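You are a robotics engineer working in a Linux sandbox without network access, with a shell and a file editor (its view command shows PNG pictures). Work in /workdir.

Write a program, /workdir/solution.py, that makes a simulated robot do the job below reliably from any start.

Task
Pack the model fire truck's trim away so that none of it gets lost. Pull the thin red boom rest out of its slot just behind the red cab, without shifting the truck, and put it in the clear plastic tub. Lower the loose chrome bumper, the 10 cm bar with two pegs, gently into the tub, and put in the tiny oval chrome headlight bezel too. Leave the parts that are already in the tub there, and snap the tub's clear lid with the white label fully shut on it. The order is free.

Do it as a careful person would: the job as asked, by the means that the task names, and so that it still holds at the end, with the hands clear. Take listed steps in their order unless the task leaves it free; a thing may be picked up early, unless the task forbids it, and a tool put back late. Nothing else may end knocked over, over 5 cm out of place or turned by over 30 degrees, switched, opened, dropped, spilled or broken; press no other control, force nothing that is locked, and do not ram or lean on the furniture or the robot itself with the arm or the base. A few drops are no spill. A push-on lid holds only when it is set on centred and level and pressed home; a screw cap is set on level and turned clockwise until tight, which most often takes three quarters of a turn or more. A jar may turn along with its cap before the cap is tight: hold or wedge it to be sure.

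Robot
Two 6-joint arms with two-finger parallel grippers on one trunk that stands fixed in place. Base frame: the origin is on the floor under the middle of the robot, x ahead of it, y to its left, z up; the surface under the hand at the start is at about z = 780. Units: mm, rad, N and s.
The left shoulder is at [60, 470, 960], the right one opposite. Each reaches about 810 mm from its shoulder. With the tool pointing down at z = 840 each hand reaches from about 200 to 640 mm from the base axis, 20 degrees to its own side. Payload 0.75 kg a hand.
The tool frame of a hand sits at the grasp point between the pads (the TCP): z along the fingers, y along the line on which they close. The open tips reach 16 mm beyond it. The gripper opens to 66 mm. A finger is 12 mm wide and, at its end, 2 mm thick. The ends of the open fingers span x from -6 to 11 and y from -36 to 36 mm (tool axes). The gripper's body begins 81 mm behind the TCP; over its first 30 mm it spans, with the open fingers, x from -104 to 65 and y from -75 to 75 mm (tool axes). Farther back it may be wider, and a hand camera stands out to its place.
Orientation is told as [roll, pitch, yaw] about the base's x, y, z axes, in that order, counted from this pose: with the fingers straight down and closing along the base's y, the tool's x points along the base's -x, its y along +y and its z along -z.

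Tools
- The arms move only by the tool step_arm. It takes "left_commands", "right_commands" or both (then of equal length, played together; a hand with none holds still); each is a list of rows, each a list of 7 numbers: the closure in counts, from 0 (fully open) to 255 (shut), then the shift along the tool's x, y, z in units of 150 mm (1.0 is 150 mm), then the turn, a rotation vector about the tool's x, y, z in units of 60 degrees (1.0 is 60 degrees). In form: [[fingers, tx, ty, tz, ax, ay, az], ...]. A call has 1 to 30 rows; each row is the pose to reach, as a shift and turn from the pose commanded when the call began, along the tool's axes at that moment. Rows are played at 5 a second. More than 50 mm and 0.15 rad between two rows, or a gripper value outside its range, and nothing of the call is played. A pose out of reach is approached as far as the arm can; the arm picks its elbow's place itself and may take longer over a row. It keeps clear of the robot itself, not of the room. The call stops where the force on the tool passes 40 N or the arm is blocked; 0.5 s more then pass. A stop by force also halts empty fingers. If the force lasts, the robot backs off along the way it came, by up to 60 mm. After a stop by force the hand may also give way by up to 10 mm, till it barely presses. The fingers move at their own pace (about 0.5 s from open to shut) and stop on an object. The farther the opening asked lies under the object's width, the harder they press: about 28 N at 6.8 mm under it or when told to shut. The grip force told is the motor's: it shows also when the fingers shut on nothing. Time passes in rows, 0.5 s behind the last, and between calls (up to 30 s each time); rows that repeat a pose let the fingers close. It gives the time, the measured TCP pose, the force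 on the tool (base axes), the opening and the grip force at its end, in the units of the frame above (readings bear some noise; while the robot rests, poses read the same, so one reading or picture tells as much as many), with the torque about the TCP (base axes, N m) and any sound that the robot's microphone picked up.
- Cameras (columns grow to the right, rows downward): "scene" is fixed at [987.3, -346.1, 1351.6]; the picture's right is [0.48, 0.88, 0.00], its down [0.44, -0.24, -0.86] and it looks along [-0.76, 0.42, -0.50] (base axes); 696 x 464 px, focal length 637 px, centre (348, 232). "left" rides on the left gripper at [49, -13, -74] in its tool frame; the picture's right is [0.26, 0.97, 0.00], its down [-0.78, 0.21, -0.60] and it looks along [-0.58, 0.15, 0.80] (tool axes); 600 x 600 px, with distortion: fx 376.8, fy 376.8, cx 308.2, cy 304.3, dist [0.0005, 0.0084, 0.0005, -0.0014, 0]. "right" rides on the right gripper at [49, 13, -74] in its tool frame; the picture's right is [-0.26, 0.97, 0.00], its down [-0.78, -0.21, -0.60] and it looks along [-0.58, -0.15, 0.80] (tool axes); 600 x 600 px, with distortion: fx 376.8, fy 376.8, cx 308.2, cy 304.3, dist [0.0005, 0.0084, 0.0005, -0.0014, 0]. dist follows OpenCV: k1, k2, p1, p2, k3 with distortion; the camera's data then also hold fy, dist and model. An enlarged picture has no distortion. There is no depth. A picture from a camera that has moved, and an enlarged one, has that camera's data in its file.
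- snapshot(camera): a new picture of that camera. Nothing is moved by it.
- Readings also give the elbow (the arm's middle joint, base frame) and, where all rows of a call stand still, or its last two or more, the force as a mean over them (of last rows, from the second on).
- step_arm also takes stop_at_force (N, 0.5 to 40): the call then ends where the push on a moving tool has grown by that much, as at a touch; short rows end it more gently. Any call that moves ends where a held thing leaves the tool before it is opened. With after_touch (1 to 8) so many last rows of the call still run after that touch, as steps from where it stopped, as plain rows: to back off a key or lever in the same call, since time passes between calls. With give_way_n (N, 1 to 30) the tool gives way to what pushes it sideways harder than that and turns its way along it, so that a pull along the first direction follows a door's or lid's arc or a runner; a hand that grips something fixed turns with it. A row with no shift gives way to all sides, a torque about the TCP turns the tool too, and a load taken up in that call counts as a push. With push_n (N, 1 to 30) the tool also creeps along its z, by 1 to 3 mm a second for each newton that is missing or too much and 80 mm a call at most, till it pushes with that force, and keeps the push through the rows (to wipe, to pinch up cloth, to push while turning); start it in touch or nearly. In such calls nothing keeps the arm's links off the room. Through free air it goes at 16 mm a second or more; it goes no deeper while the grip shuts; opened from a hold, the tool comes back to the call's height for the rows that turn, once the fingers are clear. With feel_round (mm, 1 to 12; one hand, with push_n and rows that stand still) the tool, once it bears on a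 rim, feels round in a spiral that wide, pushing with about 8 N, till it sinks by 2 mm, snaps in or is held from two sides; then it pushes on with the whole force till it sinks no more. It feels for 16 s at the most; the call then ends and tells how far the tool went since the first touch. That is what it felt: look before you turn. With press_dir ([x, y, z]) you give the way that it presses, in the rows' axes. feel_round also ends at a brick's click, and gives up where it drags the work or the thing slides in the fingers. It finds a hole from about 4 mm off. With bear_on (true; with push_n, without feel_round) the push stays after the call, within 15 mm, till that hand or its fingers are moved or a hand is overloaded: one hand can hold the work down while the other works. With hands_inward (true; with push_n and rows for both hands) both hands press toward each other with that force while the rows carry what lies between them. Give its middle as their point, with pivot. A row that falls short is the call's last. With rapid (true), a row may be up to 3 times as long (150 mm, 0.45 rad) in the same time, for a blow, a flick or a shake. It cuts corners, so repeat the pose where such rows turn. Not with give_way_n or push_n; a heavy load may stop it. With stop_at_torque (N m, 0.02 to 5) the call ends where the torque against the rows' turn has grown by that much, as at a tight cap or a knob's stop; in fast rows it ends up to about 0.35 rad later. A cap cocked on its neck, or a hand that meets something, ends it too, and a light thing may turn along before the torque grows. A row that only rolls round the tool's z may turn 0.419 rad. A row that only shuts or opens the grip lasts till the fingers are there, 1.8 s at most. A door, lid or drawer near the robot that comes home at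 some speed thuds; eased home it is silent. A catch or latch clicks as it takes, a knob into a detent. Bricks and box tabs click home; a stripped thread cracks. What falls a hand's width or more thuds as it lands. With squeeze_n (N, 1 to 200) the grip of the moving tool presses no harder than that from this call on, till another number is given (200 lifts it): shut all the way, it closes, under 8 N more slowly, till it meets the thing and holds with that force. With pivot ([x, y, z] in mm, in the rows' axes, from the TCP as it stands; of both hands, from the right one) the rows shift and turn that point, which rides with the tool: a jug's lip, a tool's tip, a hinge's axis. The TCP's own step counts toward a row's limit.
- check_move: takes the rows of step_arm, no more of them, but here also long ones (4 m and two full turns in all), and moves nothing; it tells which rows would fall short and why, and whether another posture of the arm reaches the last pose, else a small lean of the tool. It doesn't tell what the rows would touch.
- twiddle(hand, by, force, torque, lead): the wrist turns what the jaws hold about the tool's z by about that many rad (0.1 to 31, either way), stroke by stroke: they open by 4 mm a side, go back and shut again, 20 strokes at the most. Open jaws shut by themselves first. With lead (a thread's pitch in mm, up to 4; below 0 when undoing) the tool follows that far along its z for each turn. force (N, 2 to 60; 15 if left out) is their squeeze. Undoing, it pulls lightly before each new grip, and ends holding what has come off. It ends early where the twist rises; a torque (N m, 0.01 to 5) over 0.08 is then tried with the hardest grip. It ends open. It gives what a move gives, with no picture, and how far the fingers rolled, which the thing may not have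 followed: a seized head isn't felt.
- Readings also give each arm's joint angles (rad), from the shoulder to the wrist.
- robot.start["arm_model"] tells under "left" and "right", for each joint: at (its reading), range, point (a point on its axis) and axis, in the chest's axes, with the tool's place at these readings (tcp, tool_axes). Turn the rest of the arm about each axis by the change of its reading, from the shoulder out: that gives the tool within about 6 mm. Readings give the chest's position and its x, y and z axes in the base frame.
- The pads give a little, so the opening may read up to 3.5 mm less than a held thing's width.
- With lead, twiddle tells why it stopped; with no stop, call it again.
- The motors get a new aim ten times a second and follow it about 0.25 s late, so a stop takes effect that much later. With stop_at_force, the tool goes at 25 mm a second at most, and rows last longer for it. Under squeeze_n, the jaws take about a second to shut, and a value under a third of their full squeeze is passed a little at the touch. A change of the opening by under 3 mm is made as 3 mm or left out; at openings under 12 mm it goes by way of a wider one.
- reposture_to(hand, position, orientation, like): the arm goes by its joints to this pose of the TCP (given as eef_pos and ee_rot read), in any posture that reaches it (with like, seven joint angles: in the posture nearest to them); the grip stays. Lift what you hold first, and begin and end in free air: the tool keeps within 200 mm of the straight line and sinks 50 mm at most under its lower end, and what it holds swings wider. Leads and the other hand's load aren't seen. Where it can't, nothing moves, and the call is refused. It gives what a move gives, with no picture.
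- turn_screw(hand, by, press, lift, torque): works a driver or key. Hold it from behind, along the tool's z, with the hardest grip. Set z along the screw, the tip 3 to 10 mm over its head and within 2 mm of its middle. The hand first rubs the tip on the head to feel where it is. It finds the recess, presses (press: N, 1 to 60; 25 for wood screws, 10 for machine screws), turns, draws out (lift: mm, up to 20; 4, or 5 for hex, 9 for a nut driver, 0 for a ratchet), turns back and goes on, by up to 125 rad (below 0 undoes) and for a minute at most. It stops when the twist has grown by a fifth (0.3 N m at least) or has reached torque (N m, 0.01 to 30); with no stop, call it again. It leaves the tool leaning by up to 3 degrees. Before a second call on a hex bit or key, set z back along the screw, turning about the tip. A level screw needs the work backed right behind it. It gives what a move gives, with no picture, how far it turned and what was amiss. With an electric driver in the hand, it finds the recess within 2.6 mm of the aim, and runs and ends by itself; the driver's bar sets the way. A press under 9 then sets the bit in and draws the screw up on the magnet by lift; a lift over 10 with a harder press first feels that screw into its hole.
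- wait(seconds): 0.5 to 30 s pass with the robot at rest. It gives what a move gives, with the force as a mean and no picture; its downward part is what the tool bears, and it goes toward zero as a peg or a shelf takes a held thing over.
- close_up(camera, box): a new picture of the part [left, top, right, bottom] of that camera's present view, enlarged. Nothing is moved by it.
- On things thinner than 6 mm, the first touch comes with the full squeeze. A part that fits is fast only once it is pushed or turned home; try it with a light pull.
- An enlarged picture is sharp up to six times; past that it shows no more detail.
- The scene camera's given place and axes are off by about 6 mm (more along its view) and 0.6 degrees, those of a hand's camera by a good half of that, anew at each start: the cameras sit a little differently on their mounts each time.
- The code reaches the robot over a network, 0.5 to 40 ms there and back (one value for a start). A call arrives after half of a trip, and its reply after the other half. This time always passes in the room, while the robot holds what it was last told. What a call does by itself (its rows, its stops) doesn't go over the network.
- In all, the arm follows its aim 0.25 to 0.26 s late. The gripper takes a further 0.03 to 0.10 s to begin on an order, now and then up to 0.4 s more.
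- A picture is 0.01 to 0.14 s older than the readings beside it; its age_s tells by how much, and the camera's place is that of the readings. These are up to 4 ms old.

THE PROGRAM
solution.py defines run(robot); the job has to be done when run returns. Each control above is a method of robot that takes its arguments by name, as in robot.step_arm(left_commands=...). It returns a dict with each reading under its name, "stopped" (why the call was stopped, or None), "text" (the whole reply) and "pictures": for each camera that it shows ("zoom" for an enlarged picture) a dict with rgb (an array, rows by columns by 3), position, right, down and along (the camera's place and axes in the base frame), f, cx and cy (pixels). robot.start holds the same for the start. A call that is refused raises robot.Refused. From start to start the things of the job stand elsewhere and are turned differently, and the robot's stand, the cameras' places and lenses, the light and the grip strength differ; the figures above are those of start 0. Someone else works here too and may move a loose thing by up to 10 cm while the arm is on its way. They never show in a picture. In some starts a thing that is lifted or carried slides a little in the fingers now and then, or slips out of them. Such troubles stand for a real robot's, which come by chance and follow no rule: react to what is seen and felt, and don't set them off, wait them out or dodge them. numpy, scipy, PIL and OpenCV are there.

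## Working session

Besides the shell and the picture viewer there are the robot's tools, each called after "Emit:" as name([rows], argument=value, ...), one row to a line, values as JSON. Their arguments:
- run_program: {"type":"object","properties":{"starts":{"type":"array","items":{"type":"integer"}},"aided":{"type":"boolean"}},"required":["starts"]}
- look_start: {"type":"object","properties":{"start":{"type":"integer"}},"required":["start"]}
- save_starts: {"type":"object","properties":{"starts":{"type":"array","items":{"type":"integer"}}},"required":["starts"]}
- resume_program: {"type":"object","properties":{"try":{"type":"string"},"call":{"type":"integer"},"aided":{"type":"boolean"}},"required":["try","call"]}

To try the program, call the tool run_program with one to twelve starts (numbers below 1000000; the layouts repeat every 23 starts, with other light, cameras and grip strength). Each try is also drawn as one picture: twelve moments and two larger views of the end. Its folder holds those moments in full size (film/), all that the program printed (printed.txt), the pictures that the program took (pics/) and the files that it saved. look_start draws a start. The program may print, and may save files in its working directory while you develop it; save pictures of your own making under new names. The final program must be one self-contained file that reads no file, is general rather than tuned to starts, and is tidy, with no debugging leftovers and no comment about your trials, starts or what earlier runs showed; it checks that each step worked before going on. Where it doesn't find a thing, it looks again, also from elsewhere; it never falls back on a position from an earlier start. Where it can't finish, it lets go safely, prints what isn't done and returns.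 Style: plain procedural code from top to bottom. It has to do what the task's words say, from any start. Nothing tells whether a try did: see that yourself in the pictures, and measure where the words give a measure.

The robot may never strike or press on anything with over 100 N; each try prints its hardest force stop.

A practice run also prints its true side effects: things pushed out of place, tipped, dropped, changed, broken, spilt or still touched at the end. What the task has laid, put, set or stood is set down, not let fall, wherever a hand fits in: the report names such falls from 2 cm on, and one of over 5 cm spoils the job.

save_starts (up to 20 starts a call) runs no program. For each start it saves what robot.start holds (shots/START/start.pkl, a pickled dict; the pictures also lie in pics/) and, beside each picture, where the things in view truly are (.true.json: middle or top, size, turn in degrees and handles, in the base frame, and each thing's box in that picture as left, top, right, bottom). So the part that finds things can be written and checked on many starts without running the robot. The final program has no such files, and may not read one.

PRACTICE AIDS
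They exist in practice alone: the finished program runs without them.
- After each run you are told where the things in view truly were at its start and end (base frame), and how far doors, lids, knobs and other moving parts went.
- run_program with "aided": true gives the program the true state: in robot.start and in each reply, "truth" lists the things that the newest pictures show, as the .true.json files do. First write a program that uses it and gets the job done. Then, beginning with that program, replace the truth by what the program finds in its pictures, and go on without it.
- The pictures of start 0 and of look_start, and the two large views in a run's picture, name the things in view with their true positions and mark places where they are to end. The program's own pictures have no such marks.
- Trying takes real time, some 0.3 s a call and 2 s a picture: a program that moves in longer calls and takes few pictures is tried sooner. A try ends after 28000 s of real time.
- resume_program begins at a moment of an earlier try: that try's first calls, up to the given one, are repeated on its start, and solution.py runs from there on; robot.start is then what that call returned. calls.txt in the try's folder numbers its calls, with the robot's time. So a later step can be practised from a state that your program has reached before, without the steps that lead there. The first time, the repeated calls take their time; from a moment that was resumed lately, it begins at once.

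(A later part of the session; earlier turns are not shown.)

```bash
cd /workdir; cat src/60_parts.py src/70_seek.py src/75_plan.py
```

```text
# ---------------------------------------------------------------- the parts' looks
# A part is known by its shape from above, at the height of its upper face. Its frame lies on the
# table under the place where it is gripped, with x along its length.

def box(left, right, near, far):
    return np.array([(left, near), (right, near), (right, far), (left, far)], float)


def mirrored(half):
    """The polygon of which this is the half with x above 0."""
    return np.vstack([half, np.array(half)[::-1] * (-1, 1)]).astype(float)


def strangeness(plan, step, level=0.35):
    """From 0 to 1, how much each point of a plan picture differs from the surface round it; NaN where unseen."""
    logs = np.log(plan + 20)
    unseen = np.isnan(logs[..., 0])
    apart = np.zeros(unseen.shape, np.float32)
    if unseen.all():
        return apart + np.nan
    every = max(1, round(1.5 / step))
    for feature, weight in ((logs[..., 1], 0.8), (logs[..., 2] - logs[..., 0], 1.3), (logs[..., 0] - logs[..., 1], 1.0)):
        feature = np.where(unseen, 0, feature - np.nanmedian(feature))
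        coarse = cv2.medianBlur(np.clip(128 + 70 * feature[::every, ::every], 0, 255).astype(np.uint8), 31)
        ground = cv2.resize((coarse.astype(np.float32) - 128) / 70, feature.shape[::-1])
        apart += (weight * (feature - ground)) ** 2
    return np.where(unseen, np.nan, apart ** 2 / (apart ** 2 + level ** 4))


def redness(plan, step=None):
    return np.clip((np.log((plan[..., 0] + 20) / (plan[..., 1] + 20)) - 0.5) / 0.3, 0, 1)


def chromeness(plan, step):
    blueness = np.clip((np.log((plan[..., 2] + 20) / (plan[..., 0] + 20)) - 0.2) / 0.2, 0, 1)
    return strangeness(plan, step) * (1 - redness(plan)) * (1 - blueness)


def look(shapes, face, cue, turn, step, sure):
    """Polygons at a height that show by a cue and look the same again after `turn` degrees.

    They are sought in cells of `step` mm, and a score over `sure` in an enlarged picture proves them."""
    return SimpleNamespace(shapes=shapes, face=face, cue=cue, turn=turn * DEG, step=step, sure=sure,
                           radius=np.linalg.norm(np.vstack(shapes), axis=1).max())


HORN_TOP = 88.0
LOOKS = {
    "bumper": look([mirrored([(0, -7.3), (20, -6.6), (30, -5.5), (40, -2.8), (45, 1.5), (48, 5.5), (45, 7.3)]),
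                    box(10.3, 13.3, 7, 29), box(-13.3, -10.3, 7, 29)], 7.5, chromeness, 360, 1.5, 0.36),
    "bezel": look([outline((7.5, 3.75, 3.74, 0), 24)[0][:, :2]], 3.5, chromeness, 180, 1.0, 0.62),
    "boom rest": look([mirrored([(18, -8.8), (18, 6), (21, 9), (21, 18.2), (18, 18.2), (17, 8.8)])], 3.0, redness, 360, 1.5, 0.6),
    "boom rest in its slot": look([box(-26.5, 21, -1.5, 1.5)], HORN_TOP, redness, 360, 1.0, 0.65),
    "cab": look([box(-45, 45, -40, 40)], 95.0, redness, 180, 4.0, 0.5)}


def drawn(polygon, yaw, step, radius):
    """A square mask, 2 * radius + 1 cells wide, of this polygon turned by yaw."""
    fine = np.zeros((4 * (2 * radius + 1),) * 2, np.uint8)
    corners = 4 * (polygon @ rot_z(yaw)[:2, :2].T / step + radius) + 1.5
    cv2.fillPoly(fine, [np.round(corners * 16).astype(np.int32)], 255, shift=4)
    return cv2.resize(fine, None, fx=0.25, fy=0.25, interpolation=cv2.INTER_AREA).astype(np.float32) / 255


def matches(view, name, centre, half, yaws=None, step=None, count=1):
    """The places round `centre` where each piece of this thing stands out best, as (score, pose), best first."""
    thing = LOOKS[name]
    step = step or thing.step
    yaws = np.arange(0, thing.turn, min(5.0 * step / thing.radius, 30 * DEG)) if yaws is None else yaws
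    grid = plan_grid(flat_pose(*centre[:2], 0, centre[2] + thing.face), half, step)
    shown = np.nan_to_num(thing.cue(plan_picture(view, grid), step), nan=0.3).astype(np.float32)
    best, best_yaw = np.full(shown.shape, -1.0), np.zeros(shown.shape)
    for yaw in yaws:
        pieces = [drawn(shape, yaw, step, int((thing.radius + 6) / step)) for shape in thing.shapes]
        score = 1.0
        for piece in pieces:
            around = (1 - np.max(pieces, 0)) * (ndimage.distance_transform_edt(piece < 0.5) * step < 5)
            stencil = (piece / piece.sum() - around / around.sum()).astype(np.float32)
            contrast = cv2.filter2D(shown, -1, stencil, borderType=cv2.BORDER_REPLICATE)
            score = score * np.maximum(contrast, 0) ** (1 / len(pieces))
        best_yaw[score > best] = yaw
        best = np.maximum(best, score)
    found = []
    for _ in range(count):
        row, column = np.unravel_index(best.argmax(), best.shape)
        found.append((float(best[row, column]), flat_pose(*grid[row, column, :2], best_yaw[row, column], centre[2])))
        best[np.linalg.norm(grid - grid[row, column], axis=-1) < thing.radius + 8] = -1
    return found


def match_closely(view, name, guess):
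    """The score and the pose of a thing near this guess, to a fraction of a millimetre."""
    thing = LOOKS[name]
    half = (thing.radius + 16,) * 2
    yaws = yaw_of(guess) + np.linspace(-1, 1, 17) * min(8.0 / thing.radius, 40 * DEG)
    return matches(view, name, guess[:3, 3], half, yaws, max(0.25, thing.radius / 120))[0]


FLOOR_HALF = (100, 72)
FLOOR_CELLS = plan_grid(np.eye(4), FLOOR_HALF, 1.0)


def contents_of(tub, views):
    """Which cells of the tub's floor are taken. Glints differ from picture to picture, and so drop out."""
    grid = apply(shifted(tub, 4 * UP), FLOOR_CELLS)
    on_floor = depth_inside(TUB_FLOOR, FLOOR_CELLS) > 1.5
    layers = []
    for view in views:
        strange = strangeness(np.where(on_floor[..., None], plan_picture(view, grid), np.nan), 1.0, 0.15)
        layers.append(np.isnan(strange) | ndimage.binary_dilation(strange > 0.5, iterations=2))
    return ndimage.binary_opening(np.all(layers, 0) & on_floor, iterations=2)


# ---------------------------------------------------------------- looking for things

SURVEYS = ((0.0, 370.0), (40 * DEG, 430.0), (-40 * DEG, 320.0))      # the hand's yaw and the x that it looks at
WORK_AREA = 490.0               # loose parts are sought this far round the tub


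def arms_for(world, point):
    """Both arms, the one nearer to this point first."""
    return sorted(world.arms.values(), key=lambda arm: abs(point[1] - SHOULDER[arm.hand][1]))


def look_down(world, arm, target, distance, turn=0.0, slant=8 * DEG):
    """A picture of the target by this arm's camera, or by the other's if it is out of reach; or None."""
    for each in (arm, world.arms[OTHER[arm.hand]]):
        tool = viewpoint(each, target, distance, bearing(each, target) + turn, slant)
        if tool is not None and not each.load:
            return look_from(world, each, tool)
    return None


def refit_ring(world, view, name):
    """Notes where the tub or the lid now is, if this picture shows it near its last place. Tells whether it does.

    The lid may also lie on the tub or lean on it."""
    last = world.places[name]
    fit = FIT[name](view, last, LYING, 4.0)
    for height in (0.0,) if name == "tub" else (0.0, 48.0, 24.0):
        if fit.support.min() < 0.6 or fit.in_view < 0.4:
            found = seek_ring(view, name, np.r_[last[:2, 3], TABLE + height], (170, 170), ANYHOW if height else LOOSE)
            fit = FIT[name](view, levelled(found.pose) if name == "tub" else found.pose, LYING, 4.0) if found else fit
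    if fit.support.min() < 0.5 or fit.in_view < 0.4:
        return False
    if name == "tub":
        fit.pose = levelled(fit.pose if fit.pose[:3, 0] @ last[:3, 0] > 0 else fit.pose @ HALF_TURN, fit.pose[2, 3])
    world.places[name] = fit.pose
    return True


def find_ring(world, arm, name):
    """A picture that shows the tub or the lid from above, once its place is noted; or None."""
    for sweep in (None, *SURVEYS):
        if sweep:
            survey(world, *sweep)
        for _ in range(3 if name in world.places else 0):
            last = world.places[name]
            view = look_down(world, arm, last[:3, 3], 270)
            if not view or not refit_ring(world, view, name):
                break
            if np.linalg.norm(world.places[name][:2, 3] - last[:2, 3]) < 25:
                return view
    return None


def tub_off_from_afar(world):
    """How far from its noted place the fixed camera sees the tub; None if it doesn't, as with an arm in the way."""
    place = world.places["tub"][:3, 3]
    view = from_afar(world.robot, place + 25 * UP, 140)
    fit = seek_ring(view, "tub", place)
    if not fit:
        return None
    eye, sight = view.camera[:3, 3], fit.pose[:3, 3] - view.camera[:3, 3]
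    return eye + sight * (TABLE - eye[2]) / sight[2] - place


def inspect_tub(world):
    """Notes where the tub stands and which parts of its floor are taken. Tells whether it could."""
    for _ in range(3):
        arm = arms_for(world, world.places["tub"][:3, 3])[0]
        views = [find_ring(world, arm, "tub")]
        if not views[0]:
            return False
        tub = world.places["tub"]
        views += [look_down(world, arm, tub[:3, 3], 260, turn * DEG, 14 * DEG) for turn in (-80, 80)]
        if all(view and fit_tub(view, tub, FIXED, 2.0).support[0] > 0.5 for view in views):
            world.taken = contents_of(tub, views)
            off = tub_off_from_afar(world)
            world.afar_error = world.afar_error if off is None else off
            return True
    return False


def tub_in_place(world):
    """Whether the tub stands where it was last inspected, for all that the fixed camera can tell."""
    off = tub_off_from_afar(world)
    if off is None:
        return True
    return np.linalg.norm(off) < 35 if world.afar_error is None else np.linalg.norm(off - world.afar_error) < 6


def lying_free(world, points):
    """Whether these points lie neither in the tub nor on the lid."""
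    tub, lid = (apply(inverse(world.places[name]), points) for name in ("tub", "lid"))
    return (depth_inside(TUB_FLOOR, tub) < 0) & (depth_inside(TUB_RIM, lid) < 0)


def likely_places(world, views, name, half=(190, 260)):
    """Where these pictures seem to show a part outside the tub, best first."""
    found = sorted((match for view in views for match in matches(view, name, np.r_[400, view.camera[1, 3], TABLE], half, count=8)),
                   key=lambda match: -match[0])
    places = []
    for score, place in found:
        if (score > 0.6 * LOOKS[name].sure and lying_free(world, place[:3, 3])
                and np.linalg.norm(place[:3, 3] - world.places["tub"][:3, 3]) < WORK_AREA
                and all(np.linalg.norm(place[:2, 3] - other[:2, 3]) > 20 for other in places)):
            places.append(place)
    return places[:3]


def confirm(world, view, name, centre, half, yaws=None):
    """The exact pose of a thing that this picture shows round `centre`, or None."""
    for score, guess in matches(view, name, centre, half, yaws, count=3):
        thing = LOOKS[name]
        if score > 0.6 * thing.sure and lying_free(world, guess[:3, 3]):
            score, place = match_closely(close_up(view, guess[:3, 3] + thing.face * UP, thing.radius + 20), name, guess)
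            if score > thing.sure:
                return place
    return None


# ---------------------------------------------------------------- where the hand fits

TUB_HEIGHT, TUB_FLARE, LOAD_HEIGHT = 51.0, 0.1, 27.0
TRUCK_BOX = np.array([(-56.0, -300.0, 0.0), (56.0, 300.0, 100.0)])     # about the boom rest's slot
HOVER = 66.0                    # height over the table at which a thing passes over the tub
LEANS = [(0.0, 0.0)] + [(lean * DEG, toward * DEG) for lean in (8, 16, 24, 32) for toward in range(0, 360, 45)]


def grip(width, opening, depth=0.0, offset=0.0, turn=0.0):
    """A part's width between the fingers, their opening before they shut, their tips' height and their place on it."""
    return SimpleNamespace(width=width, opening=opening, depth=depth, spot=flat_pose(0, offset, turn * DEG, 0))


# Each part is gripped across its middle; where there is no room for that, by its pegs, its ends or askew.
GRIPS = {"bumper": (grip(14.6, 27.0, depth=2.0), grip(26.6, 38.0, offset=20.0, turn=90)),
         "bezel": (grip(7.5, 19.0), grip(15.0, 26.0, turn=90), grip(11.0, 22.0, turn=35), grip(11.0, 22.0, turn=-35)),
         "boom rest": (grip(17.7, 30.0), grip(36.0, 47.0, turn=90))}


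def clearance(world, points):
    """How far these points stay from the tub and the truck."""
    local = apply(inverse(world.places["tub"]), points)
    beside = -depth_inside(TUB_RIM, local) + 7 * np.clip(1 - local[:, 2] / 40, 0, 1) - 1
    gap = np.maximum(beside, local[:, 2] - TUB_HEIGHT).min()
    local = apply(inverse(world.truck), points)
    return min(gap, np.maximum(TRUCK_BOX[0] - local, local - TRUCK_BOX[1]).max(1).min())


def strain(arm, tool):
    """How awkward a pose is for the arm, with room to rise from it; infinite beyond its reach."""
    if not (reachable(arm, tool) and reachable(arm, shifted(tool, 30 * UP))):
        return np.inf
    return max(np.linalg.norm(wrist_of(arm.hand, tool)) - 555, 0) / 15 + 0.2 * abs(joints_for(arm, tool)[5])


def fingertips_for(world, point, run_up):
    """The arm and the tool pose that best bring shut fingertips to this point, from one that lies `run_up` off it."""
    options = [(arm, tool_at(point, bearing(arm, point), lean * DEG, bearing(arm, point)))
               for arm in arms_for(world, point) for lean in (0, 8, 16, 24, 32)]
    return min(options, key=lambda each: max(strain(*each), strain(each[0], shifted(each[1], run_up))) + 30 * each[1][2, 2])


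def hover_over(tool):
    """The pose above a grip from which the camera sees what is to be gripped."""
    return shifted(tool, 10 * tool[:3, 0] * (1, 1, 0) + (TABLE + HOVER - apply(tool, PADS)[2]) * UP)


def grasps(world, arm, name, place, grip):
    """This arm's ways to make a grip on a part that lies on the table, each with its cost, tool pose and way in."""
    hand, open_hand, spot = hand_points(grip.opening), hand_points(FULL_OPENING), place @ grip.spot
    for yaw, (lean, toward) in product((yaw_of(spot), yaw_of(spot) + np.pi), LEANS):
        tool = tool_at(spot[:3, 3], yaw, lean, yaw + toward)
        slope = abs(tool[2, 1])
        tool = shifted(tool, (max(grip.depth, slope * grip.width / 2) + 5 * abs(tool[2, 0])) * UP)
        if slope * grip.width < 0.55 * LOOKS[name].face and reachable(arm, tool) and reachable(arm, hover_over(tool)):
            for straight, way in enumerate((outward_and_down(arm, tool), tool[:3, 2])):
                path = [apply(shifted(tool, -back * way), hand) for back in (0, 12, 24, RUN_UP)]
                gap = clearance(world, np.vstack(path + [apply(hover_over(tool), open_hand)]))
                cost = lean / (8 * DEG) + 12 * slope + 2 * straight + 0.3 * abs(joints_for(arm, tool)[5])
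                if gap > -4:
                    yield SimpleNamespace(cost=cost + 1.5 * max(7 - gap, 0), arm=arm, grip=grip, tool=tool, way=way)


def hull_of(name):
    """Points round a part, in its own frame."""
    thing = LOOKS[name]
    rim = np.vstack([along_polygon(shape, 0.0, int(cv2.arcLength(shape.astype(np.float32), True) / 6) + 4)[0]
                     for shape in thing.shapes])
    return np.vstack([rim, rim + thing.face * UP])


def room_round(cells, room, points):
    """For each of these cells of the floor's map, the least room that is left at the points round it.

    A point's third number is the room that it has on top of the map's."""
    x, y, extra = np.unique(np.round(points).astype(int), axis=0).T
    wide = np.pad(room.astype(np.float32), 100, mode="edge")
    spots = (cells[:, 1:] + 100) * wide.shape[1] + cells[:, :1] + 100 + (y * wide.shape[1] + x)
    return (wide.take(spots, mode="clip") + extra.astype(np.float32)).min(1)


def load_of(name, tool, place, width):
    """A thing between the fingers: where it came from, its pose in the tool frame, its width and the opening that frees it."""
    return SimpleNamespace(name=name, source=place, held=inverse(tool) @ place, width=width, release=max(width + 7, 13.0))


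def resting_place(world, arm, load):
    """The best tool pose to let go of a part on the tub's floor, as (cost, tool pose in the tub's frame), or None."""
    tub, name, held = world.places["tub"], load.name, load.held
    walls = depth_inside(TUB_FLOOR, FLOOR_CELLS)
    free = ndimage.distance_transform_edt(~world.taken) - ndimage.distance_transform_edt(world.taken)
    cells = np.argwhere(walls > 5)[:, ::-1]
    cells = cells[(cells % 3 == 0).all(1)]
    hull, hand = apply(held, hull_of(name)), hand_points(load.release)
    best = None
    for lean, toward in LEANS:
        tool = tool_at(np.zeros(3), 0.0, lean, toward)
        tool = shifted(tool, (1 - min(apply(tool, hull)[:, 2].min(), apply(tool, hand)[:, 2].min())) * UP)
        part, fingers = apply(tool, hull), apply(tool, hand)
        effort = lean / (16 * DEG) + (part[:, 2].mean() - LOOKS[name].face / 2 - 1) / 1.5
        if (best and effort > best[0]) or apply(tool, BODY)[:, 2].min() < TUB_HEIGHT + 8:
            continue
        face = (tool @ held)[:3, 2]
        sides = [-np.sign(face[2])] if abs(face[2]) > 0.17 else [1, -1]
        toppled = [part + side * np.minimum(part[:, 2:], LOAD_HEIGHT) * face for side in sides]
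        by_walls = np.vstack([part, fingers[fingers[:, 2] < TUB_HEIGHT + 4]]) * (1, 1, TUB_FLARE)
        by_parts = np.vstack([part, fingers[fingers[:, 2] < LOAD_HEIGHT], *toppled]) * (1, 1, 0)
        for yaw in np.arange(0, 360, 15) * DEG:
            room = np.minimum(room_round(cells, walls, by_walls @ rot_z(yaw).T), room_round(cells, free, by_parts @ rot_z(yaw).T))
            costs = effort + 1.5 * np.maximum(8 - room, 0) + 2 / np.maximum(room, 8)
            for k in np.argsort(costs)[:60:3]:
                if best and costs[k] > best[0]:
                    break
                spot = flat_pose(*(cells[k] - FLOOR_HALF), yaw, 0) @ tool
                if reachable(arm, tub @ spot) and reachable(arm, shifted(tub @ spot, HOVER * UP)):
                    best = (costs[k], spot)
    return best
```

```bash
cd /workdir; cat src/80_parts.py
```

```text
# ---------------------------------------------------------------- packing the parts

SLOT_TILT, PLATE = 47 * DEG, 3.0


def holding(arm):
    """Whether the fingers' opening still is that of their load; if not, the load is given up."""
    if arm.load and not 0.6 * arm.load.width < arm.opening < arm.load.width + 3.5:
        arm.load = None
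    return arm.load is not None


def take(arm, name, place, width):
    """Shuts the fingers on a thing of about this width. Tells whether they hold it."""
    set_fingers(arm, 0.0, rows=6)
    if 0.45 * width < arm.opening < width + 4:
        arm.load = load_of(name, tool_now(arm), place, arm.opening)
    return holding(arm)


def let_go(arm, opening):
    """Opens the fingers a little and draws them straight up."""
    set_fingers(arm, opening)
    arm.load = None
    now = tool_now(arm)
    move(arm, shifted(now, 12 * UP), step=4, rest=0, free=False)
    move(arm, shifted(now, max(30.0, TABLE + HOVER + 10 - apply(now, PADS)[2]) * UP), step=15)


def best_grasp(world, name, place):
    """The grasp that best suits both the picking up and the setting down in the tub; or None."""
    plans = []
    for (far, arm), (rank, grip) in product(enumerate(arms_for(world, world.places["tub"][:3, 3])), enumerate(GRIPS[name])):
        for plan in sorted(grasps(world, arm, name, place, grip), key=lambda each: each.cost)[:4]:
            plan.cost += 20 * far + 9 * min(rank, 1)
            plans.append(plan)
    best = None
    for plan in sorted(plans, key=lambda each: each.cost):
        if not best or plan.cost < best.cost:
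            spot = resting_place(world, plan.arm, load_of(name, plan.tool, place, plan.grip.width))
            plan.cost += spot[0] if spot else 100
            best = plan if not best or plan.cost < best.cost else best
    return best


def grip_lying(world, name, place):
    """Grips a part that lies on the table at about this place, after a last look. Gives the arm that holds it, or None."""
    for _ in range(4):
        plan = best_grasp(world, name, place)
        seen = plan and confirm(world, look_from(world, plan.arm, hover_over(plan.tool)), name, place[:3, 3], (110, 110))
        if seen is None:
            return None
        arm, grip, planned = plan.arm, plan.grip, place
        turn = wrap(yaw_of(seen) - yaw_of(planned), LOOKS[name].turn)
        place = world.last_seen = flat_pose(*seen[:2, 3], yaw_of(planned) + turn)
        if np.linalg.norm(place[:2, 3] - planned[:2, 3]) < 4 and abs(turn) < 10 * DEG:
            set_fingers(arm, grip.opening)
            tool = place @ inverse(planned) @ plan.tool
            if arrive(arm, shifted(tool, 1.5 * UP), plan.way, tries=2, short=4.0):
                nudge(arm, (fingers_off(arm, tool)[2] + grip.depth - 2) * UP, step=2)
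                if take(arm, name, place, grip.width):
                    arm.load.held[1, 3] = 0.0
                    return arm
            let_go(arm, grip.opening)
    return None


def slot_grasp(slot):
    """The tool pose that pinches the boom rest's near horn, slanting in from the front with the camera on top."""
    rotation = slot[:3, :3] @ rot_y(-SLOT_TILT) @ TOOL_DOWN @ rot_z(np.pi)
    return pose(rotation, apply(slot, (-13.5, 0, HORN_TOP - 5)) - rotation @ PADS)


def see_slot(world, slot, back, up):
    """Looks along the boom rest from this far behind and above its grip. Gives the arm and the slot's pose, or None for it."""
    arm = arms_for(world, slot[:3, 3])[0]
    tool = slot_grasp(slot)
    tool = shifted(tool, up * UP - back * slot[:3, 0] - arm.mount[1, 3] * tool[:3, 1])
    view = look_from(world, arm, tool)
    return arm, confirm(world, view, "boom rest in its slot", slot[:3, 3], (90, 130), np.arange(-30, 31, 5) * DEG)


def find_truck(world):
    """Notes where the boom rest stands on the truck, which is beside the cab's red roof. Tells whether it does."""
    for sweep in (None, *SURVEYS[1:]):
        if sweep:
            survey(world, *sweep)
        score, cab = max((matches(view, "cab", np.r_[650, view.camera[1, 3], TABLE], (130, 300), [0.0])[0]
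                          for view in world.views), key=lambda match: match[0])
        for side in (-60, 60) if score > LOOKS["cab"].sure else ():
            slot = see_slot(world, shifted(cab, (18, side, 0)), 40, 90)[1]
            if slot is not None and 35 < np.linalg.norm(slot[:2, 3] - cab[:2, 3]) < 120:
                world.truck = slot
                return True
    return False


def grip_in_slot(world):
    """Pinches the boom rest where it stands, after a last look. Gives the arm that holds it, or None."""
    for _ in range(3):
        planned = world.truck
        arm, slot = see_slot(world, planned, 35, 50)
        if slot is None:
            return None
        world.truck = slot
        if np.linalg.norm(slot[:2, 3] - planned[:2, 3]) < 4:
            set_fingers(arm, 14.0)
            tool = slot_grasp(slot)
            upright = slot @ pose(rot_x(np.pi / 2), (0, PLATE / 2, HORN_TOP - 18.2))
            if arrive(arm, tool, unit(0.6 * slot[:3, 0] - 0.8 * UP), tries=2) and take(arm, "boom rest", upright, PLATE):
                return arm
            let_go(arm, 14.0)
    return None


def carrying_height(arm, tool):
    """The TCP's height at which the load, held like this, passes over the tub."""
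    lowest = apply(tool @ arm.load.held, hull_of(arm.load.name))[:, 2].min()
    return TABLE + HOVER + tool[2, 3] - lowest


def lift_clear(world, arm):
    """Draws the load straight up, slowly at first, and then away from the truck. Tells whether it is still held."""
    start = tool_now(arm)
    in_slot = start[2, 3] > TABLE + HOVER
    move(arm, shifted(start, (30 if in_slot else 10) * UP), step=2.5 if in_slot else 4.0, rest=0, free=False)
    if in_slot and holding(arm):
        move(arm, shifted(start, 42 * UP), shifted(start, 42 * UP - 100 * world.truck[:3, 0]), step=12)
    return holding(arm)


def stow(world, arm):
    """Lifts the load, lowers it to a free spot of the tub's floor and lets go. Tells whether it got there.

    A load that this arm can't bring to the tub is to be put back nearer to it, for the other arm."""
    spot = resting_place(world, arm, arm.load)
    if not lift_clear(world, arm):
        return False
    if not spot:
        way = world.places["tub"][:3, 3] - levelled(arm.load.source)[:3, 3]
        arm.load.source = shifted(arm.load.source, unit(way) * np.clip(np.linalg.norm(way) - 190, 0, 120))
        return False
    for _ in range(3):
        make_way(world, arm)
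        if spot and tub_in_place(world):
            now, tool = tool_now(arm), world.places["tub"] @ spot[1]
            height = max(carrying_height(arm, each) for each in (now, tool))
            up, over = (shifted(each, max(height - each[2, 3], 0) * UP) for each in (now, tool))
            move(arm, up, up, over, over, shifted(tool, (RUN_UP + 1) * UP), step=20)
            if holding(arm):
                arrive(arm, shifted(tool, UP), -UP, tries=1)
            if holding(arm) and abs(fingers_off(arm, tool)[2]) < 12 and tub_in_place(world):
                nudge(arm, -2.0 * UP, step=1.0)
                let_go(arm, arm.load.release)
                return True
        if not (holding(arm) and inspect_tub(world) and holding(arm)):
            return False
        spot = resting_place(world, arm, arm.load)
    return False


def grip_where_seen(world, views, name):
    """Grips a part at one of the places where these pictures seem to show it. Gives the arm, or None."""
    for place in likely_places(world, views, name):
        arm = grip_lying(world, name, place)
        if arm:
            return arm
    return None


def stray_patch(world, view, name):
    """The pose of the largest patch of the part's colour near its last place and in front of the truck; or None."""
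    grid = plan_grid(shifted(world.last_seen, 12 * UP), (120, 120), 1.0)
    shown = ndimage.binary_closing(np.nan_to_num(LOOKS[name].cue(plan_picture(view, grid), 1.0)) > 0.5, iterations=2)
    shown &= lying_free(world, grid) & (apply(inverse(world.truck), grid)[..., 0] < TRUCK_BOX[0, 0])
    labels, count = ndimage.label(ndimage.binary_opening(shown))
    points = max((grid[labels == k] for k in range(1, count + 1)), key=len, default=())
    if len(points) < 80:
        return None
    length = np.linalg.eigh(np.cov(points[:, :2].T))[1][:, 1]
    return flat_pose(*points[:, :2].mean(0), np.arctan2(length[1], length[0]))


def lay_flat(world, place):
    """Sweeps shut fingers across a part that has come to stand on edge or to lean on the tub."""
    for along, side in product((0, 12, -12, 24, -24, 36, -36), (1, -1)):
        stroke = 80 * side * place[:3, 1]
        arm, tool = fingertips_for(world, apply(place, (along, -30 * side, 10)), stroke)
        fingers = np.vstack([apply(shifted(tool, share * stroke), hand_points(0.0)) for share in np.linspace(0, 1, 9)])
        if np.isfinite(strain(arm, tool)) and clearance(world, fingers) > 1:
            make_way(world, arm)
            travel(arm, shifted(tool, HOVER * UP))
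            set_fingers(arm, 0.0)
            move(arm, tool, shifted(tool, stroke), shifted(tool, stroke + HOVER * UP), step=8)
            return


def pick(world, name):
    """Grips the part: where it was last seen, else wherever a new search shows it. Gives the arm, or None."""
    arm = None
    if name == "boom rest":
        arm = grip_in_slot(world)
        if not arm and world.last_seen is None and find_truck(world):
            arm = grip_in_slot(world)
    elif world.last_seen is None:
        arm = grip_where_seen(world, world.first_views, name)
    for turn in (0, 70, -70, 0):
        if not arm and world.last_seen is not None:
            place = world.last_seen[:3, 3]
            view = look_down(world, arms_for(world, place)[0], place, 340, turn * DEG)
            arm = view and grip_where_seen(world, [view], name)
            patch = stray_patch(world, view, name) if view and turn and not arm else None
            if patch is not None:
                lay_flat(world, patch)
    for sweep in SURVEYS:
        if not arm:
            survey(world, *sweep)
            arm = grip_where_seen(world, world.views, name)
    return arm


def pack(world, name):
    """Puts one part into the tub. Tells whether it is then seen there."""
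    before = ndimage.binary_dilation(world.taken, iterations=3)

    def seen_in_tub():
        return inspect_tub(world) and np.sum(world.taken & ~before) > 50

    world.last_seen = None
    for _ in range(6):
        arm = pick(world, name)
        if not arm:
            break
        stowed = stow(world, arm)
        world.last_seen = levelled(tool_now(arm))
        put_back(world, arm)
        if stowed and seen_in_tub():
            return True
    return world.last_seen is not None and seen_in_tub()


def put_back(world, arm):
    """Sets a load that is still in the hand down where it came from, or, if that was the truck, on the table."""
    if holding(arm):
        tool = arm.load.source @ inverse(arm.load.held)
        if tilt_of(arm.load.source) > 45 * DEG:
            tool[:2, 3] = 400, SHOULDER[arm.hand][1]
            tool = shifted(tool, (TABLE - apply(tool @ arm.load.held, hull_of(arm.load.name))[:, 2].min()) * UP)
        make_way(world, arm)
        travel(arm, shifted(tool, RUN_UP * UP), max(tool[2, 3] + RUN_UP, tool_now(arm)[2, 3]), step=20)
        arrive(arm, tool, -UP, tries=1)
        world.last_seen = levelled(tool)
        let_go(arm, arm.load.release)
```

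```bash
cd /workdir; cat src/85_lid.py src/90_main.py; cat dev/devlog.py dev/trace.py dev/drop.py
```

```text
# ---------------------------------------------------------------- the lid
# Heights of the lid's underside over the table: perched on the rim, and pressed home.

LID_LOOSE, LID_HOME = 48.3, 44.3
LID_RIM, RIM_WIDTH = 61.5, 7.6
LID_EDGE = (94.0, 66.0, 52.0, 0.0)
CORNERS = np.array([(x, y, 0.0) for x in (-75, 75) for y in (-50, 50)])
PINCHES = [(abs(along) / 18 + abs(lean) / 7, tool_at(np.array([along, side * LID_RIM, 2 + 5 * abs(np.sin(lean * DEG))]), yaw, lean * DEG))
           for side in (1, -1) for along in (0, 18, -18, 36, -36) for lean in (0, 8, -8, 15, -15, 22, -22) for yaw in (0.0, np.pi)]


def seat_for(world, arm, held):
    """The lid's pose over the tub, turned the way that suits the arm better, and the strain of setting it there."""
    seats = [world.places["tub"] @ turn for turn in (np.eye(4), HALF_TURN)]
    return min(((seat, strain(arm, shifted(seat, LID_LOOSE * UP) @ inverse(held))) for seat in seats), key=lambda each: each[1])


def best_pinch(world):
    """The arm and the tool pose in the lid's frame that suit both lifting the lid and setting it on; or None."""
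    lid, hand, options = world.places["lid"], hand_points(24.0), []
    for arm in world.arms.values():
        for cost, pinch in PINCHES:
            tool = lid @ pinch
            cost += strain(arm, tool) + 2 * seat_for(world, arm, inverse(pinch))[1]
            cost += 3 * max(TABLE - apply(tool, hand)[:, 2].min(), 0)
            if np.isfinite(cost) and lid[2, 3] < TABLE + 8:
                way = outward_and_down(arm, tool)
                cost += max(6 - clearance(world, np.vstack([apply(shifted(tool, -back * way), hand) for back in (0, 17, RUN_UP)])), 0) * 3
            options.append((cost, arm, pinch))
    cost, arm, pinch = min(options, key=lambda option: option[0])
    return (arm, pinch) if cost < 40 else None


def grip_lid(world):
    """Pinches the lid by its rim, after a last look. Gives the arm that holds it, or None."""
    for _ in range(3):
        plan = best_pinch(world)
        if not plan:
            return None
        arm, pinch = plan
        planned = world.places["lid"]
        tool = planned @ pinch
        view = look_from(world, arm, shifted(tool, (HOVER + 14) * UP + 10 * tool[:3, 0] * (1, 1, 0)))
        fit = fit_lid(view, planned, LYING, 4.0)
        if fit.support.min() < 0.5:
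            return None
        lid = world.places["lid"] = fit.pose
        if np.linalg.norm(lid[:2, 3] - planned[:2, 3]) < 5:
            set_fingers(arm, 24.0)
            if arrive(arm, lid @ pinch, tries=2) and take(arm, "lid", lid, RIM_WIDTH):
                return arm
            let_go(arm, 24.0)
    return None


def watch_tub(world, arm):
    """Brings this hand's camera to see the tub at a slant from its own side, clear of the other hand's work."""
    target = world.places["tub"][:3, 3] + 30 * UP
    tool = viewpoint(arm, target, 310, -np.sign(SHOULDER[arm.hand][1]) * 80 * DEG, 45 * DEG)
    if tool is None:
        return False
    travel(arm, tool)
    if arm.opening < FULL_OPENING - 2:
        set_fingers(arm, FULL_OPENING)
    return True


def see_lid(view, guess):
    """The lid's pose near this guess, or None if the picture doesn't show it there."""
    fit = fit_lid(view, fit_lid(view, guess).pose, reach=3.0)
    return fit.pose if fit.support.min() > 0.4 else None


def corners_off(seat, lid, height):
    """How far each of the lid's corners lies from where it would at this height over its seat."""
    return apply(inverse(seat) @ lid, CORNERS) - CORNERS - height * UP


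def carry_lid(world, arm):
    """Lifts the lid and brings it over the tub. Tells whether it is then held there."""
    now, height = tool_now(arm), (tool_now(arm) @ arm.load.held)[2, 3] - TABLE
    seat, effort = seat_for(world, arm, arm.load.held)
    if not np.isfinite(effort):
        return False
    if height < HOVER:
        move(arm, shifted(now, 12 * UP), step=4, rest=0, free=False)
        move(arm, shifted(now, (HOVER + 6 - height) * UP), step=12)
    if holding(arm):
        move(arm, shifted(seat, (HOVER + 6) * UP) @ inverse(arm.load.held), step=20, rest=2)
    return holding(arm)


def set_lid_on(world, arm):
    """Lays the lid on the tub's rim, steered by the other hand's camera. Tells whether it did."""
    watcher = world.arms[OTHER[arm.hand]]
    for _ in range(6):
        if not (holding(arm) and carry_lid(world, arm) and watch_tub(world, watcher)):
            return False
        view = snapshot(watcher)
        lid = see_lid(view, tool_now(arm) @ arm.load.held)
        if lid is not None:
            arm.load.held = inverse(tool_now(arm)) @ lid
        if not refit_ring(world, view, "tub"):
            if not find_ring(world, watcher, "tub"):
                return False
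            park(watcher)
            continue
        seat = seat_for(world, arm, arm.load.held)[0]
        if lid is None or np.abs(corners_off(seat, lid, HOVER + 6)).max() > 12:
            watch_tub(world, watcher)
            continue
        arrive(arm, shifted(seat, (LID_LOOSE + 1.5) * UP) @ inverse(arm.load.held), tries=1)
        view = snapshot(watcher)
        lid = see_lid(view, tool_now(arm) @ arm.load.held) if holding(arm) else None
        if (lid is not None and np.abs(corners_off(seat, lid, LID_LOOSE)[:, :2]).max() < 2.2
                and fit_tub(view, seat, FIXED, 2.0).support.max() > 0.35):
            nudge(arm, -3.0 * UP, step=1.5)
            let_go(arm, arm.load.release)
            world.places["lid"] = lid
            return True
    return False


def lid_on_tub(world):
    """The heights of the lid's corners over their home, as a hand sees them; None unless it lies on the tub."""
    for watcher in arms_for(world, world.places["lid"][:3, 3])[::-1]:
        make_way(world, watcher)
        lid = see_lid(snapshot(watcher), world.places["lid"]) if watch_tub(world, watcher) else None
        if lid is not None:
            world.places["lid"] = lid
            heights = apply(lid, CORNERS)[:, 2] - TABLE - LID_HOME
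            return heights if -3 < heights.min() and heights.max() < 11 else None
    return None


def centre_lid(world):
    """Pushes a lid that is perched on the rim toward its low side, where it drops in."""
    lid = world.places["lid"]
    low = unit(lid[:3, 2] * (1, 1, 0))
    edge = apply(lid, outline(LID_EDGE)[0])
    run_up = 60 * UP - RUN_UP * low
    arm, tool = fingertips_for(world, edge[np.argmin(unit(edge - lid[:3, 3]) @ low)] - 6 * UP - 3 * low, run_up)
    make_way(world, arm)
    travel(arm, shifted(tool, run_up))
    set_fingers(arm, 0.0)
    arrive(arm, tool, low, tries=1)
    move(arm, shifted(tool, -12 * low), shifted(tool, 60 * UP - 12 * low), step=10)


def press_lid(world):
    """Presses on the lid's middle with shut fingers, harder and harder, till it snaps. Tells whether it was heard to."""
    arm, tool = fingertips_for(world, world.places["lid"][:3, 3] + 1.5 * UP, 30 * UP)
    snaps = arm.snaps
    make_way(world, arm)
    travel(arm, shifted(tool, 50 * UP))
    set_fingers(arm, 0.0)
    if arrive(arm, shifted(tool, 2 * UP), within=2.0, tries=1):
        move(arm, shifted(tool, -2 * UP), step=2, free=False)
        touch = arm.q
        for force in range(4, 40, 3):
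            if bear_down(arm, touch, force) or arm.snaps > snaps:
                break
        bear_down(arm, arm.q, 1.0)
    move(arm, shifted(tool_now(arm), 60 * UP), step=10)
    return arm.snaps > snaps


def snap_shut(world):
    """Centres the lid that lies on the tub and presses it home. Tells whether it was heard to snap and then lies level."""
    for _ in range(3):
        heights = lid_on_tub(world)
        for _ in range(2):
            if heights is not None and np.ptp(heights) > 1.8:
                centre_lid(world)
                heights = lid_on_tub(world)
        if heights is None or heights.max() > 5.5:
            return False
        if press_lid(world):
            heights = lid_on_tub(world)
            return heights is not None and heights.max() < 3.5
    return False


def shut_tub(world):
    """Sets the lid on and presses it home. Tells whether it is seen to be shut."""
    for _ in range(6):
        if not find_ring(world, arms_for(world, world.places["lid"][:3, 3])[0], "lid"):
            return False
        arm = grip_lid(world)
        if arm:
            held = arm.load.held
            set_on = set_lid_on(world, arm)
            put_back(world, arm)
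            if not set_on:
                world.places["lid"] = levelled(tool_now(arm) @ held)
            elif snap_shut(world):
                return True
    return False


# ---------------------------------------------------------------- the job

def get_bearings(world):
    """Finds the tub, the lid and the truck, and learns the arms' errors. Tells whether the work can begin."""
    for sweep in SURVEYS:
        survey(world, *sweep)
        if len(world.places) == 2:
            if not calibrate(world):
                return False
            world.first_views = [renewed(view) for view in world.views]
            return find_truck(world) and inspect_tub(world)
    return False


def do_job(world, undone):
    """Packs the parts and shuts the tub, striking each step off the list when it is done."""
    if not get_bearings(world):
        return
    for name in ("bumper", "boom rest", "bezel"):
        if pack(world, name):
            undone.remove(name)
    if shut_tub(world):
        undone.remove("lid")


def run(robot):
    world = SimpleNamespace(robot=robot, arms={hand: new_arm(robot, hand) for hand in SHOULDER}, places={}, sightings=[],
                            views=[], first_views=[], last_seen=None, truck=None, taken=None, afar_error=None)
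    undone = ["bumper", "boom rest", "bezel", "lid"]
    try:
        do_job(world, undone)
    except (robot.Refused, np.linalg.LinAlgError) as trouble:
        print("Stopped:", trouble)
    for arm in world.arms.values():
        put_back(world, arm)
        park(arm)
    print("Not done: " + ", ".join(undone) if undone else "The trim is in the tub and the lid is shut.")


import pickle,time
np.set_printoptions(precision=1,suppress=True,linewidth=200)
LOG=[]
def keep(tag,**kw): LOG.append(dict(tag=tag,**kw))
def keep_view(tag,v,**kw):
    keep(tag,view={k:x for k,x in vars(v).items() if k not in('arm','shade')},hand=v.arm.hand,mount=v.arm.mount.copy(),errors=v.arm.errors.copy(),**kw)
def dump(): pickle.dump(LOG,open('log.pkl','wb'))
def truth_of(reply):
    return {t['name']:t for t in reply.get('truth',[])}
def truth_pose(t,z=TABLE,quarter=np.pi/2): return flat_pose(t['centre'][0],t['centre'][1],t['yaw']*DEG+quarter,z)
def err6(a,b): return difference(a,b)*np.r_[[1/DEG]*3,1,1,1]
def xyy(f): return np.r_[f[:3,3],yaw_of(f)/DEG]
TAG=['']; TRUTH={}
_view_of=view_of
def view_of(arm,picture):
    v=_view_of(arm,picture); keep_view(TAG[0],v,n=len(LOG)); return v
class Spy:
    def __init__(s,r): s.r=r; s.start=r.start; s.Refused=r.Refused; TRUTH.update(truth_of(r.start)); s.n=0
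    def __getattr__(s,k):
        f=getattr(s.r,k)
        def g(**kw):
            x=f(**kw); s.n+=1
            if isinstance(x,dict):
                TRUTH.update(truth_of(x))
                if k=='step_arm':
                    extra=[l for l in x['text'].split('\n') if any(w in l.lower() for w in('sound','reach','click','thud','short','slid','heard'))]
                    if x['stopped'] or extra: print('   [call',s.n,'stopped',x['stopped'],extra,']')
            return x
        return g
def new_world(robot): return SimpleNamespace(robot=robot,arms={h:new_arm(robot,h) for h in SHOULDER},places={},sightings=[])
def state(w):
    return dict(places=w.places,arms={h:{k:v for k,v in vars(a).items() if k not in('robot','reply')} for h,a in w.arms.items()},truth=dict(TRUTH))
def save_state(w,name='state.pkl'): pickle.dump(state(w),open(name,'wb'))
def restore(robot,path):
    w=new_world(robot); s=pickle.load(open(path,'rb')); w.places=s['places']
    for k,v in s['truth'].items(): TRUTH.setdefault(k,v)
    for h,a in w.arms.items(): vars(a).update(s['arms'][h])
    return w
def scene_zoom(robot,P,half):
    p=robot.start['pictures'].get('scene') or SCENE[0]
    d=np.array(P)-p['position']; z=d@np.array(p['along']); u=p['cx']+p['f']*(d@np.array(p['right']))/z; v=p['cy']+p['f']*(d@np.array(p['down']))/z
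    s=half*p['f']/z; u=np.clip(u,s*1.5,696-s*1.5); v=np.clip(v,s,464-s)
    keep('scene',rgb=robot.close_up(camera='scene',box=[int(u-s*1.5),int(v-s),int(u+s*1.5),int(v+s)])['pictures']['zoom']['rgb'])
SCENE=[dict(position=np.array([987.3,-346.1,1351.6]),right=[0.48,0.88,0],down=[.44,-.24,-.86],along=[-.76,.42,-.5],f=637,cx=348,cy=232)]
def show(*names):
    for n in names: t=TRUTH.get(n); print('     truth',n,t and (t['centre'],t['yaw'],t['tilt'],t['foot_top_z']))
def rd(arm,s=''): print(s,'tip',apply(tool_now(arm),PADS),'F',arm.force,'open',arm.opening,'grip',arm.reply[arm.hand+'_grasp_force'])
def resume_world(robot,path):
    S=[e for e in pickle.load(open(f'/workdir/runs/{path}/log.pkl','rb')) if e['tag']=='state'][-1]
    w=new_world(robot); w.places=dict(S['places']); w.last_seen={}; w.views=[]; w.truck=flat_pose(638,53+S['truth']['boom rest']['centre'][1]*0,0); w.taken=None
    for k,v in S['truth'].items(): TRUTH.setdefault(k,v)
    for h,a in w.arms.items():
        s=S['arms'][h]; a.errors,a.mount,a.mount_known=s['errors'],s['mount'],True
        a.grip=255*(1-a.opening/66) if a.opening>20 else 255.0
    return w


# ---- tracing (development only)
import functools
SPY=[None]; WORLD=[None]; DEPTH=[0]
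def brief(x):
    if isinstance(x,np.ndarray):
        if x.shape==(4,4): return '<%.1f %.1f %.1f y%.1f t%.1f>'%(*x[:3,3],yaw_of(x)/DEG,min(tilt_of(x),np.pi-tilt_of(x))/DEG)
        return str(np.round(x,1)) if x.size<8 else 'arr'
    if isinstance(x,SimpleNamespace): return getattr(x,'hand',None) or ('view' if hasattr(x,'rgb') else '%s c%.1f w%.0f %s %s'%(x.arm.hand,x.cost,x.grip.width,brief(x.tool),brief(x.way)) if hasattr(x,'way') else '' if hasattr(x,'places') else 'fit%s %.2f'%(np.round(x.support,2),x.in_view) if hasattr(x,'support') else 'ns')
    if isinstance(x,(tuple,list)): return '('+' '.join(brief(y) for y in x[:4])+')'
    if isinstance(x,(float,np.floating)): return '%.2f'%x
    return str(x)
def out(*a): LINES.append('%4d %5.0fs '%(SPY[0].n,SPY[0].t)+' '*DEPTH[0]+' '.join(str(x) for x in a))
LINES=[]
def traced(name,after=None,args=True):
    f=globals()[name]
    def g(*a,**k):
        if a and hasattr(a[0],'places'): WORLD[0]=a[0]
        old=TAG[0]; TAG[0]=name if name in TAGGED else old; DEPTH[0]+=1
        try: r=f(*a,**k)
        finally: DEPTH[0]-=1; TAG[0]=old
        out(name,' '.join(brief(x) for x in a) if args else '','->',brief(r),after(r,*a) if after else '')
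        return r
    globals()[name]=g
TAGGED={'survey','calibrate','find_ring','inspect_tub','grip_lying','grip_in_slot','find_truck','stow','grip_lid','set_lid_on','lid_on_tub','pick'}
def tip(arm): return 'tip %s open %.1f F %s'%(np.round(apply(tool_now(arm),PADS),1),arm.opening,np.round(arm.force))
for n in('survey','calibrate','find_ring','find_truck','likely_places','confirm','match_closely','best_grasp','grip_lying','grip_in_slot','stow','pick','pack','best_pinch','grip_lid','set_lid_on','lid_on_tub','press_lid','centre_lid','snap_shut','tub_in_place','stray_patch','lay_flat','carry_lid','tub_off_from_afar','shut_tub','lift_clear'): traced(n)
traced('refit_ring',lambda r,w,v,n:brief(w.places[n]))
traced('inspect_tub',lambda r,w:(brief(w.afar_error),int(w.taken.sum()) if w.taken is not None else '',keep('taken',taken=w.taken,tub=w.places['tub'])))
traced('take',lambda r,a,*x:tip(a)); traced('let_go',lambda r,a,*x:tip(a))
traced('arrive',lambda r,a,g,*x:'off %s F %s'%(np.round(fingers_off(a,g),1),np.round(a.force)))
traced('bear_down',lambda r,a,*x:tip(a))
traced('see_lid',lambda r,*x:brief(inverse(WORLD[0].places['tub'])@r) if r is not None else '')
_from_afar=from_afar
def from_afar(*a):
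    v=_from_afar(*a); keep('afar',rgb=v.rgb,plain={k:x for k,x in vars(v).items() if k not in('shade','rgb')},tub=WORLD[0].places['tub'],mark=WORLD[0].afar_error); return v
_fit_tub=fit_tub
def fit_tub(view,guess,slack=LOOSE,reach=8.0):
    r=_fit_tub(view,guess,slack,reach)
    if slack is FIXED and r.support.min()<0.7: out('tub there?',brief(r))
    return r
WATCH=('chrome bumper','headlight bezel','boom rest','parts tub','tub lid','model fire truck')
class Spy2:
    def __init__(s,r): s.r=r; s.start=r.start; s.Refused=r.Refused; TRUTH.update(truth_of(r.start)); s.n=0; s.t=0; SPY[0]=s
    def __getattr__(s,k):
        f=getattr(s.r,k)
        def g(**kw):
            x=f(**kw); s.n+=1
            if isinstance(x,dict):
                s.t=x.get('time_s',s.t)
                for n,t in truth_of(x).items():
                    o=TRUTH.get(n)
                    if n in WATCH and k!='step_arm' and o and (np.abs(np.subtract(o['centre'],t['centre'])).max()>1.5 or abs(o['yaw']-t['yaw'])>2): out('   TRUTH',n,t['centre'],t['yaw'],t['tilt']); TRUTH[n]=t
                    elif not o: TRUTH[n]=t
                if k=='step_arm':
                    extra=[l for l in x['text'].split('\n') if any(w in l.lower() for w in('sound','reach','click','thud','short','slid','heard'))]
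                    if x['stopped'] or extra: out('   !! stopped',x['stopped'],extra)
            return x
        return g
_run=run
def run(robot):
    try: _run(Spy2(robot))
    finally:
        open('trace.txt','w').write('\n'.join(LINES)+'\n')
        if WORLD[0]: keep('state',**state(WORLD[0]))
        dump(); print('\n'.join(l[:150] for l in LINES if '!!' in l)[-600:])


# ---- forced drops (development only)
PENDING={'bumper':1,'boom rest':1,'bezel':1,'lid':1}; RNG=[None]; GONE={}
_play=play
def play(arm,aims,**k):
    if RNG[0] is None: RNG[0]=np.random.default_rng(int(abs(arm.robot.start['left_eef_pos'][0]*10+arm.robot.start['left_wrist_force'][0]*1e3)))
    if arm.load and PENDING.get(arm.load.name):
        name=arm.load.name; src=arm.load.source[:2,3]; total=np.linalg.norm(WORLD[0].places['tub'][:2,3]-src)
        lo,hi={'boom rest':(75,total-80),'lid':(5,total*.9)}.get(name,(0.5*(total-70),total-65))
        at=GONE.setdefault(name,RNG[0].uniform(lo,max(hi,lo+1)))
        d=np.array([np.linalg.norm((a@arm.load.held)[:2,3]-src) for a in aims])
        if d.max()>at:
            PENDING[name]-=1; n=int(np.argmax(d>at))+1
            _play(arm,aims[:n],**k); arm.grip=255*(1-(arm.load.width+9)/66); _play(arm,[arm.aim]*4); arm.grip=255.0; _play(arm,[arm.aim]*4)
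            out('   !! DROPPED',name,tip(arm)); return 'dropped'
    return _play(arm,aims,**k)
```

```bash
cd /workdir; grep -n -E "TRUTH parts tub|DROP|centre_lid|lay_flat|set_lid_on|grip_lid|snap_shut|stopped|take|let_go" runs/031_start17/trace.txt | cut -c1-220
```

```text
15:  63   129s    take left bumper <377.2 257.5 780.0 y7.7 t0.0> 14.60 -> True tip [379.6 257.5 781.7] open 14.1 F [-2.  0.  6.]
22:  68   137s      !! DROPPED bumper tip [373.9 122.7 846.7] open 0.0 F [-5.  6.  1.]
30:  82   158s    take left bumper <396.0 169.8 780.0 y-30.9 t0.0> 14.60 -> True tip [397.1 169.7 782.7] open 14.1 F [-6.  6.  4.]
41:  95   176s   let_go left 21.10 -> None tip [361.6   5.3 853.4] open 21.0 F [-0.  1. -8.]
51: 116   210s    take left boom rest <636.1 56.1 849.8 y2.2 t90.0> 3.00 -> True tip [624.6  53.1 863.1] open 2.4 F [-12.  12.   2.]
59: 122   223s      !! DROPPED boom rest tip [489.3  54.6 896.5] open 0.0 F [-8.  9. -3.]
80: 145   266s   lay_flat  <517.5 105.5 780.0 y125.2 t0.0> -> None 
89: 157   290s   lay_flat  <521.5 109.4 780.0 y127.0 t0.0> -> None 
103: 190   344s    take left boom rest <523.2 104.5 780.0 y-52.8 t0.0> 17.70 -> True tip [526.7 104.1 784.7] open 16.8 F [-14.   8.   6.]
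114: 204   365s   let_go left 23.80 -> None tip [407.8  59.5 854.5] open 24.0 F [ 4. -6. -6.]
130: 227   401s    take left bezel <349.7 144.7 780.0 y110.0 t0.0> 7.50 -> True tip [351.2 143.8 779. ] open 6.6 F [-8.  9.  5.]
137: 232   408s      !! DROPPED bezel tip [365.2 119.7 847.2] open 0.0 F [-10.  13.  -0.]
145: 246   428s    take left bezel <377.0 94.6 780.0 y120.0 t0.0> 7.50 -> True tip [379.3  93.8 781.8] open 4.5 F [-6.  6.  5.]
154: 256   444s        TRUTH parts tub [432.0, -70.0, 807.0] 104.0 1
174: 282   494s   let_go left 13.00 -> None tip [409.2 -66.3 851.9] open 13.5 F [-1.  2. -8.]
187: 304   532s   take right lid <374.8 -200.3 780.5 y-6.0 t0.1> 7.60 -> True tip [ 369.2 -259.6  782.5] open 7.8 F [-9. -7.  4.]
188: 304   532s  grip_lid  -> right 
189: 309   539s       !! DROPPED lid tip [ 383.9 -234.2  851.9] open 0.0 F [-2. -2. -2.]
191: 309   539s  set_lid_on  right -> False 
193: 312   544s      TRUTH parts tub [430.0, -55.0, 807.0] 100.0 1
201: 322   561s   take right lid <387.3 -178.6 804.2 y-1.9 t23.0> 7.60 -> True tip [ 390.8 -120.7  830.4] open 7.8 F [-1. -2.  5.]
202: 322   561s  grip_lid  -> right 
205: 329   579s      TRUTH parts tub [430.0, -53.0, 807.0] 99.0 1
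218: 343   596s   let_go right 14.80 -> None tip [ 438.4 -113.5  862. ] open 14.7 F [-0.  0. -9.]
219: 343   596s  set_lid_on  right -> True 
224: 355   620s   centre_lid  -> None 
226: 358   628s       TRUTH parts tub [420.0, -51.0, 807.0] 99.0 1
233: 362   639s  snap_shut  -> False 
238: 373   655s   take right lid <418.1 -50.8 827.9 y-170.8 t1.2> 7.60 -> True tip [ 429.2 -109.7  830.6] open 7.8 F [-14. -15.  -1.]
239: 373   655s  grip_lid  -> right 
242: 378   663s      TRUTH parts tub [420.0, -49.0, 807.0] 99.0 1
254: 392   679s   let_go right 14.80 -> None tip [ 432.4 -106.2  860.3] open 14.7 F [ 5.  4. -7.]
255: 392   679s  set_lid_on  right -> True 
260: 403   698s   centre_lid  -> None 
265: 415   722s   centre_lid  -> None 
267: 418   730s       TRUTH parts tub [411.0, -48.0, 805.0] 99.0 0
281: 435   761s        !! stopped None ['heard: snap']
286: 440   773s       TRUTH parts tub [409.0, -49.0, 805.0] 99.0 0
292: 440   773s  snap_shut  -> True 
```

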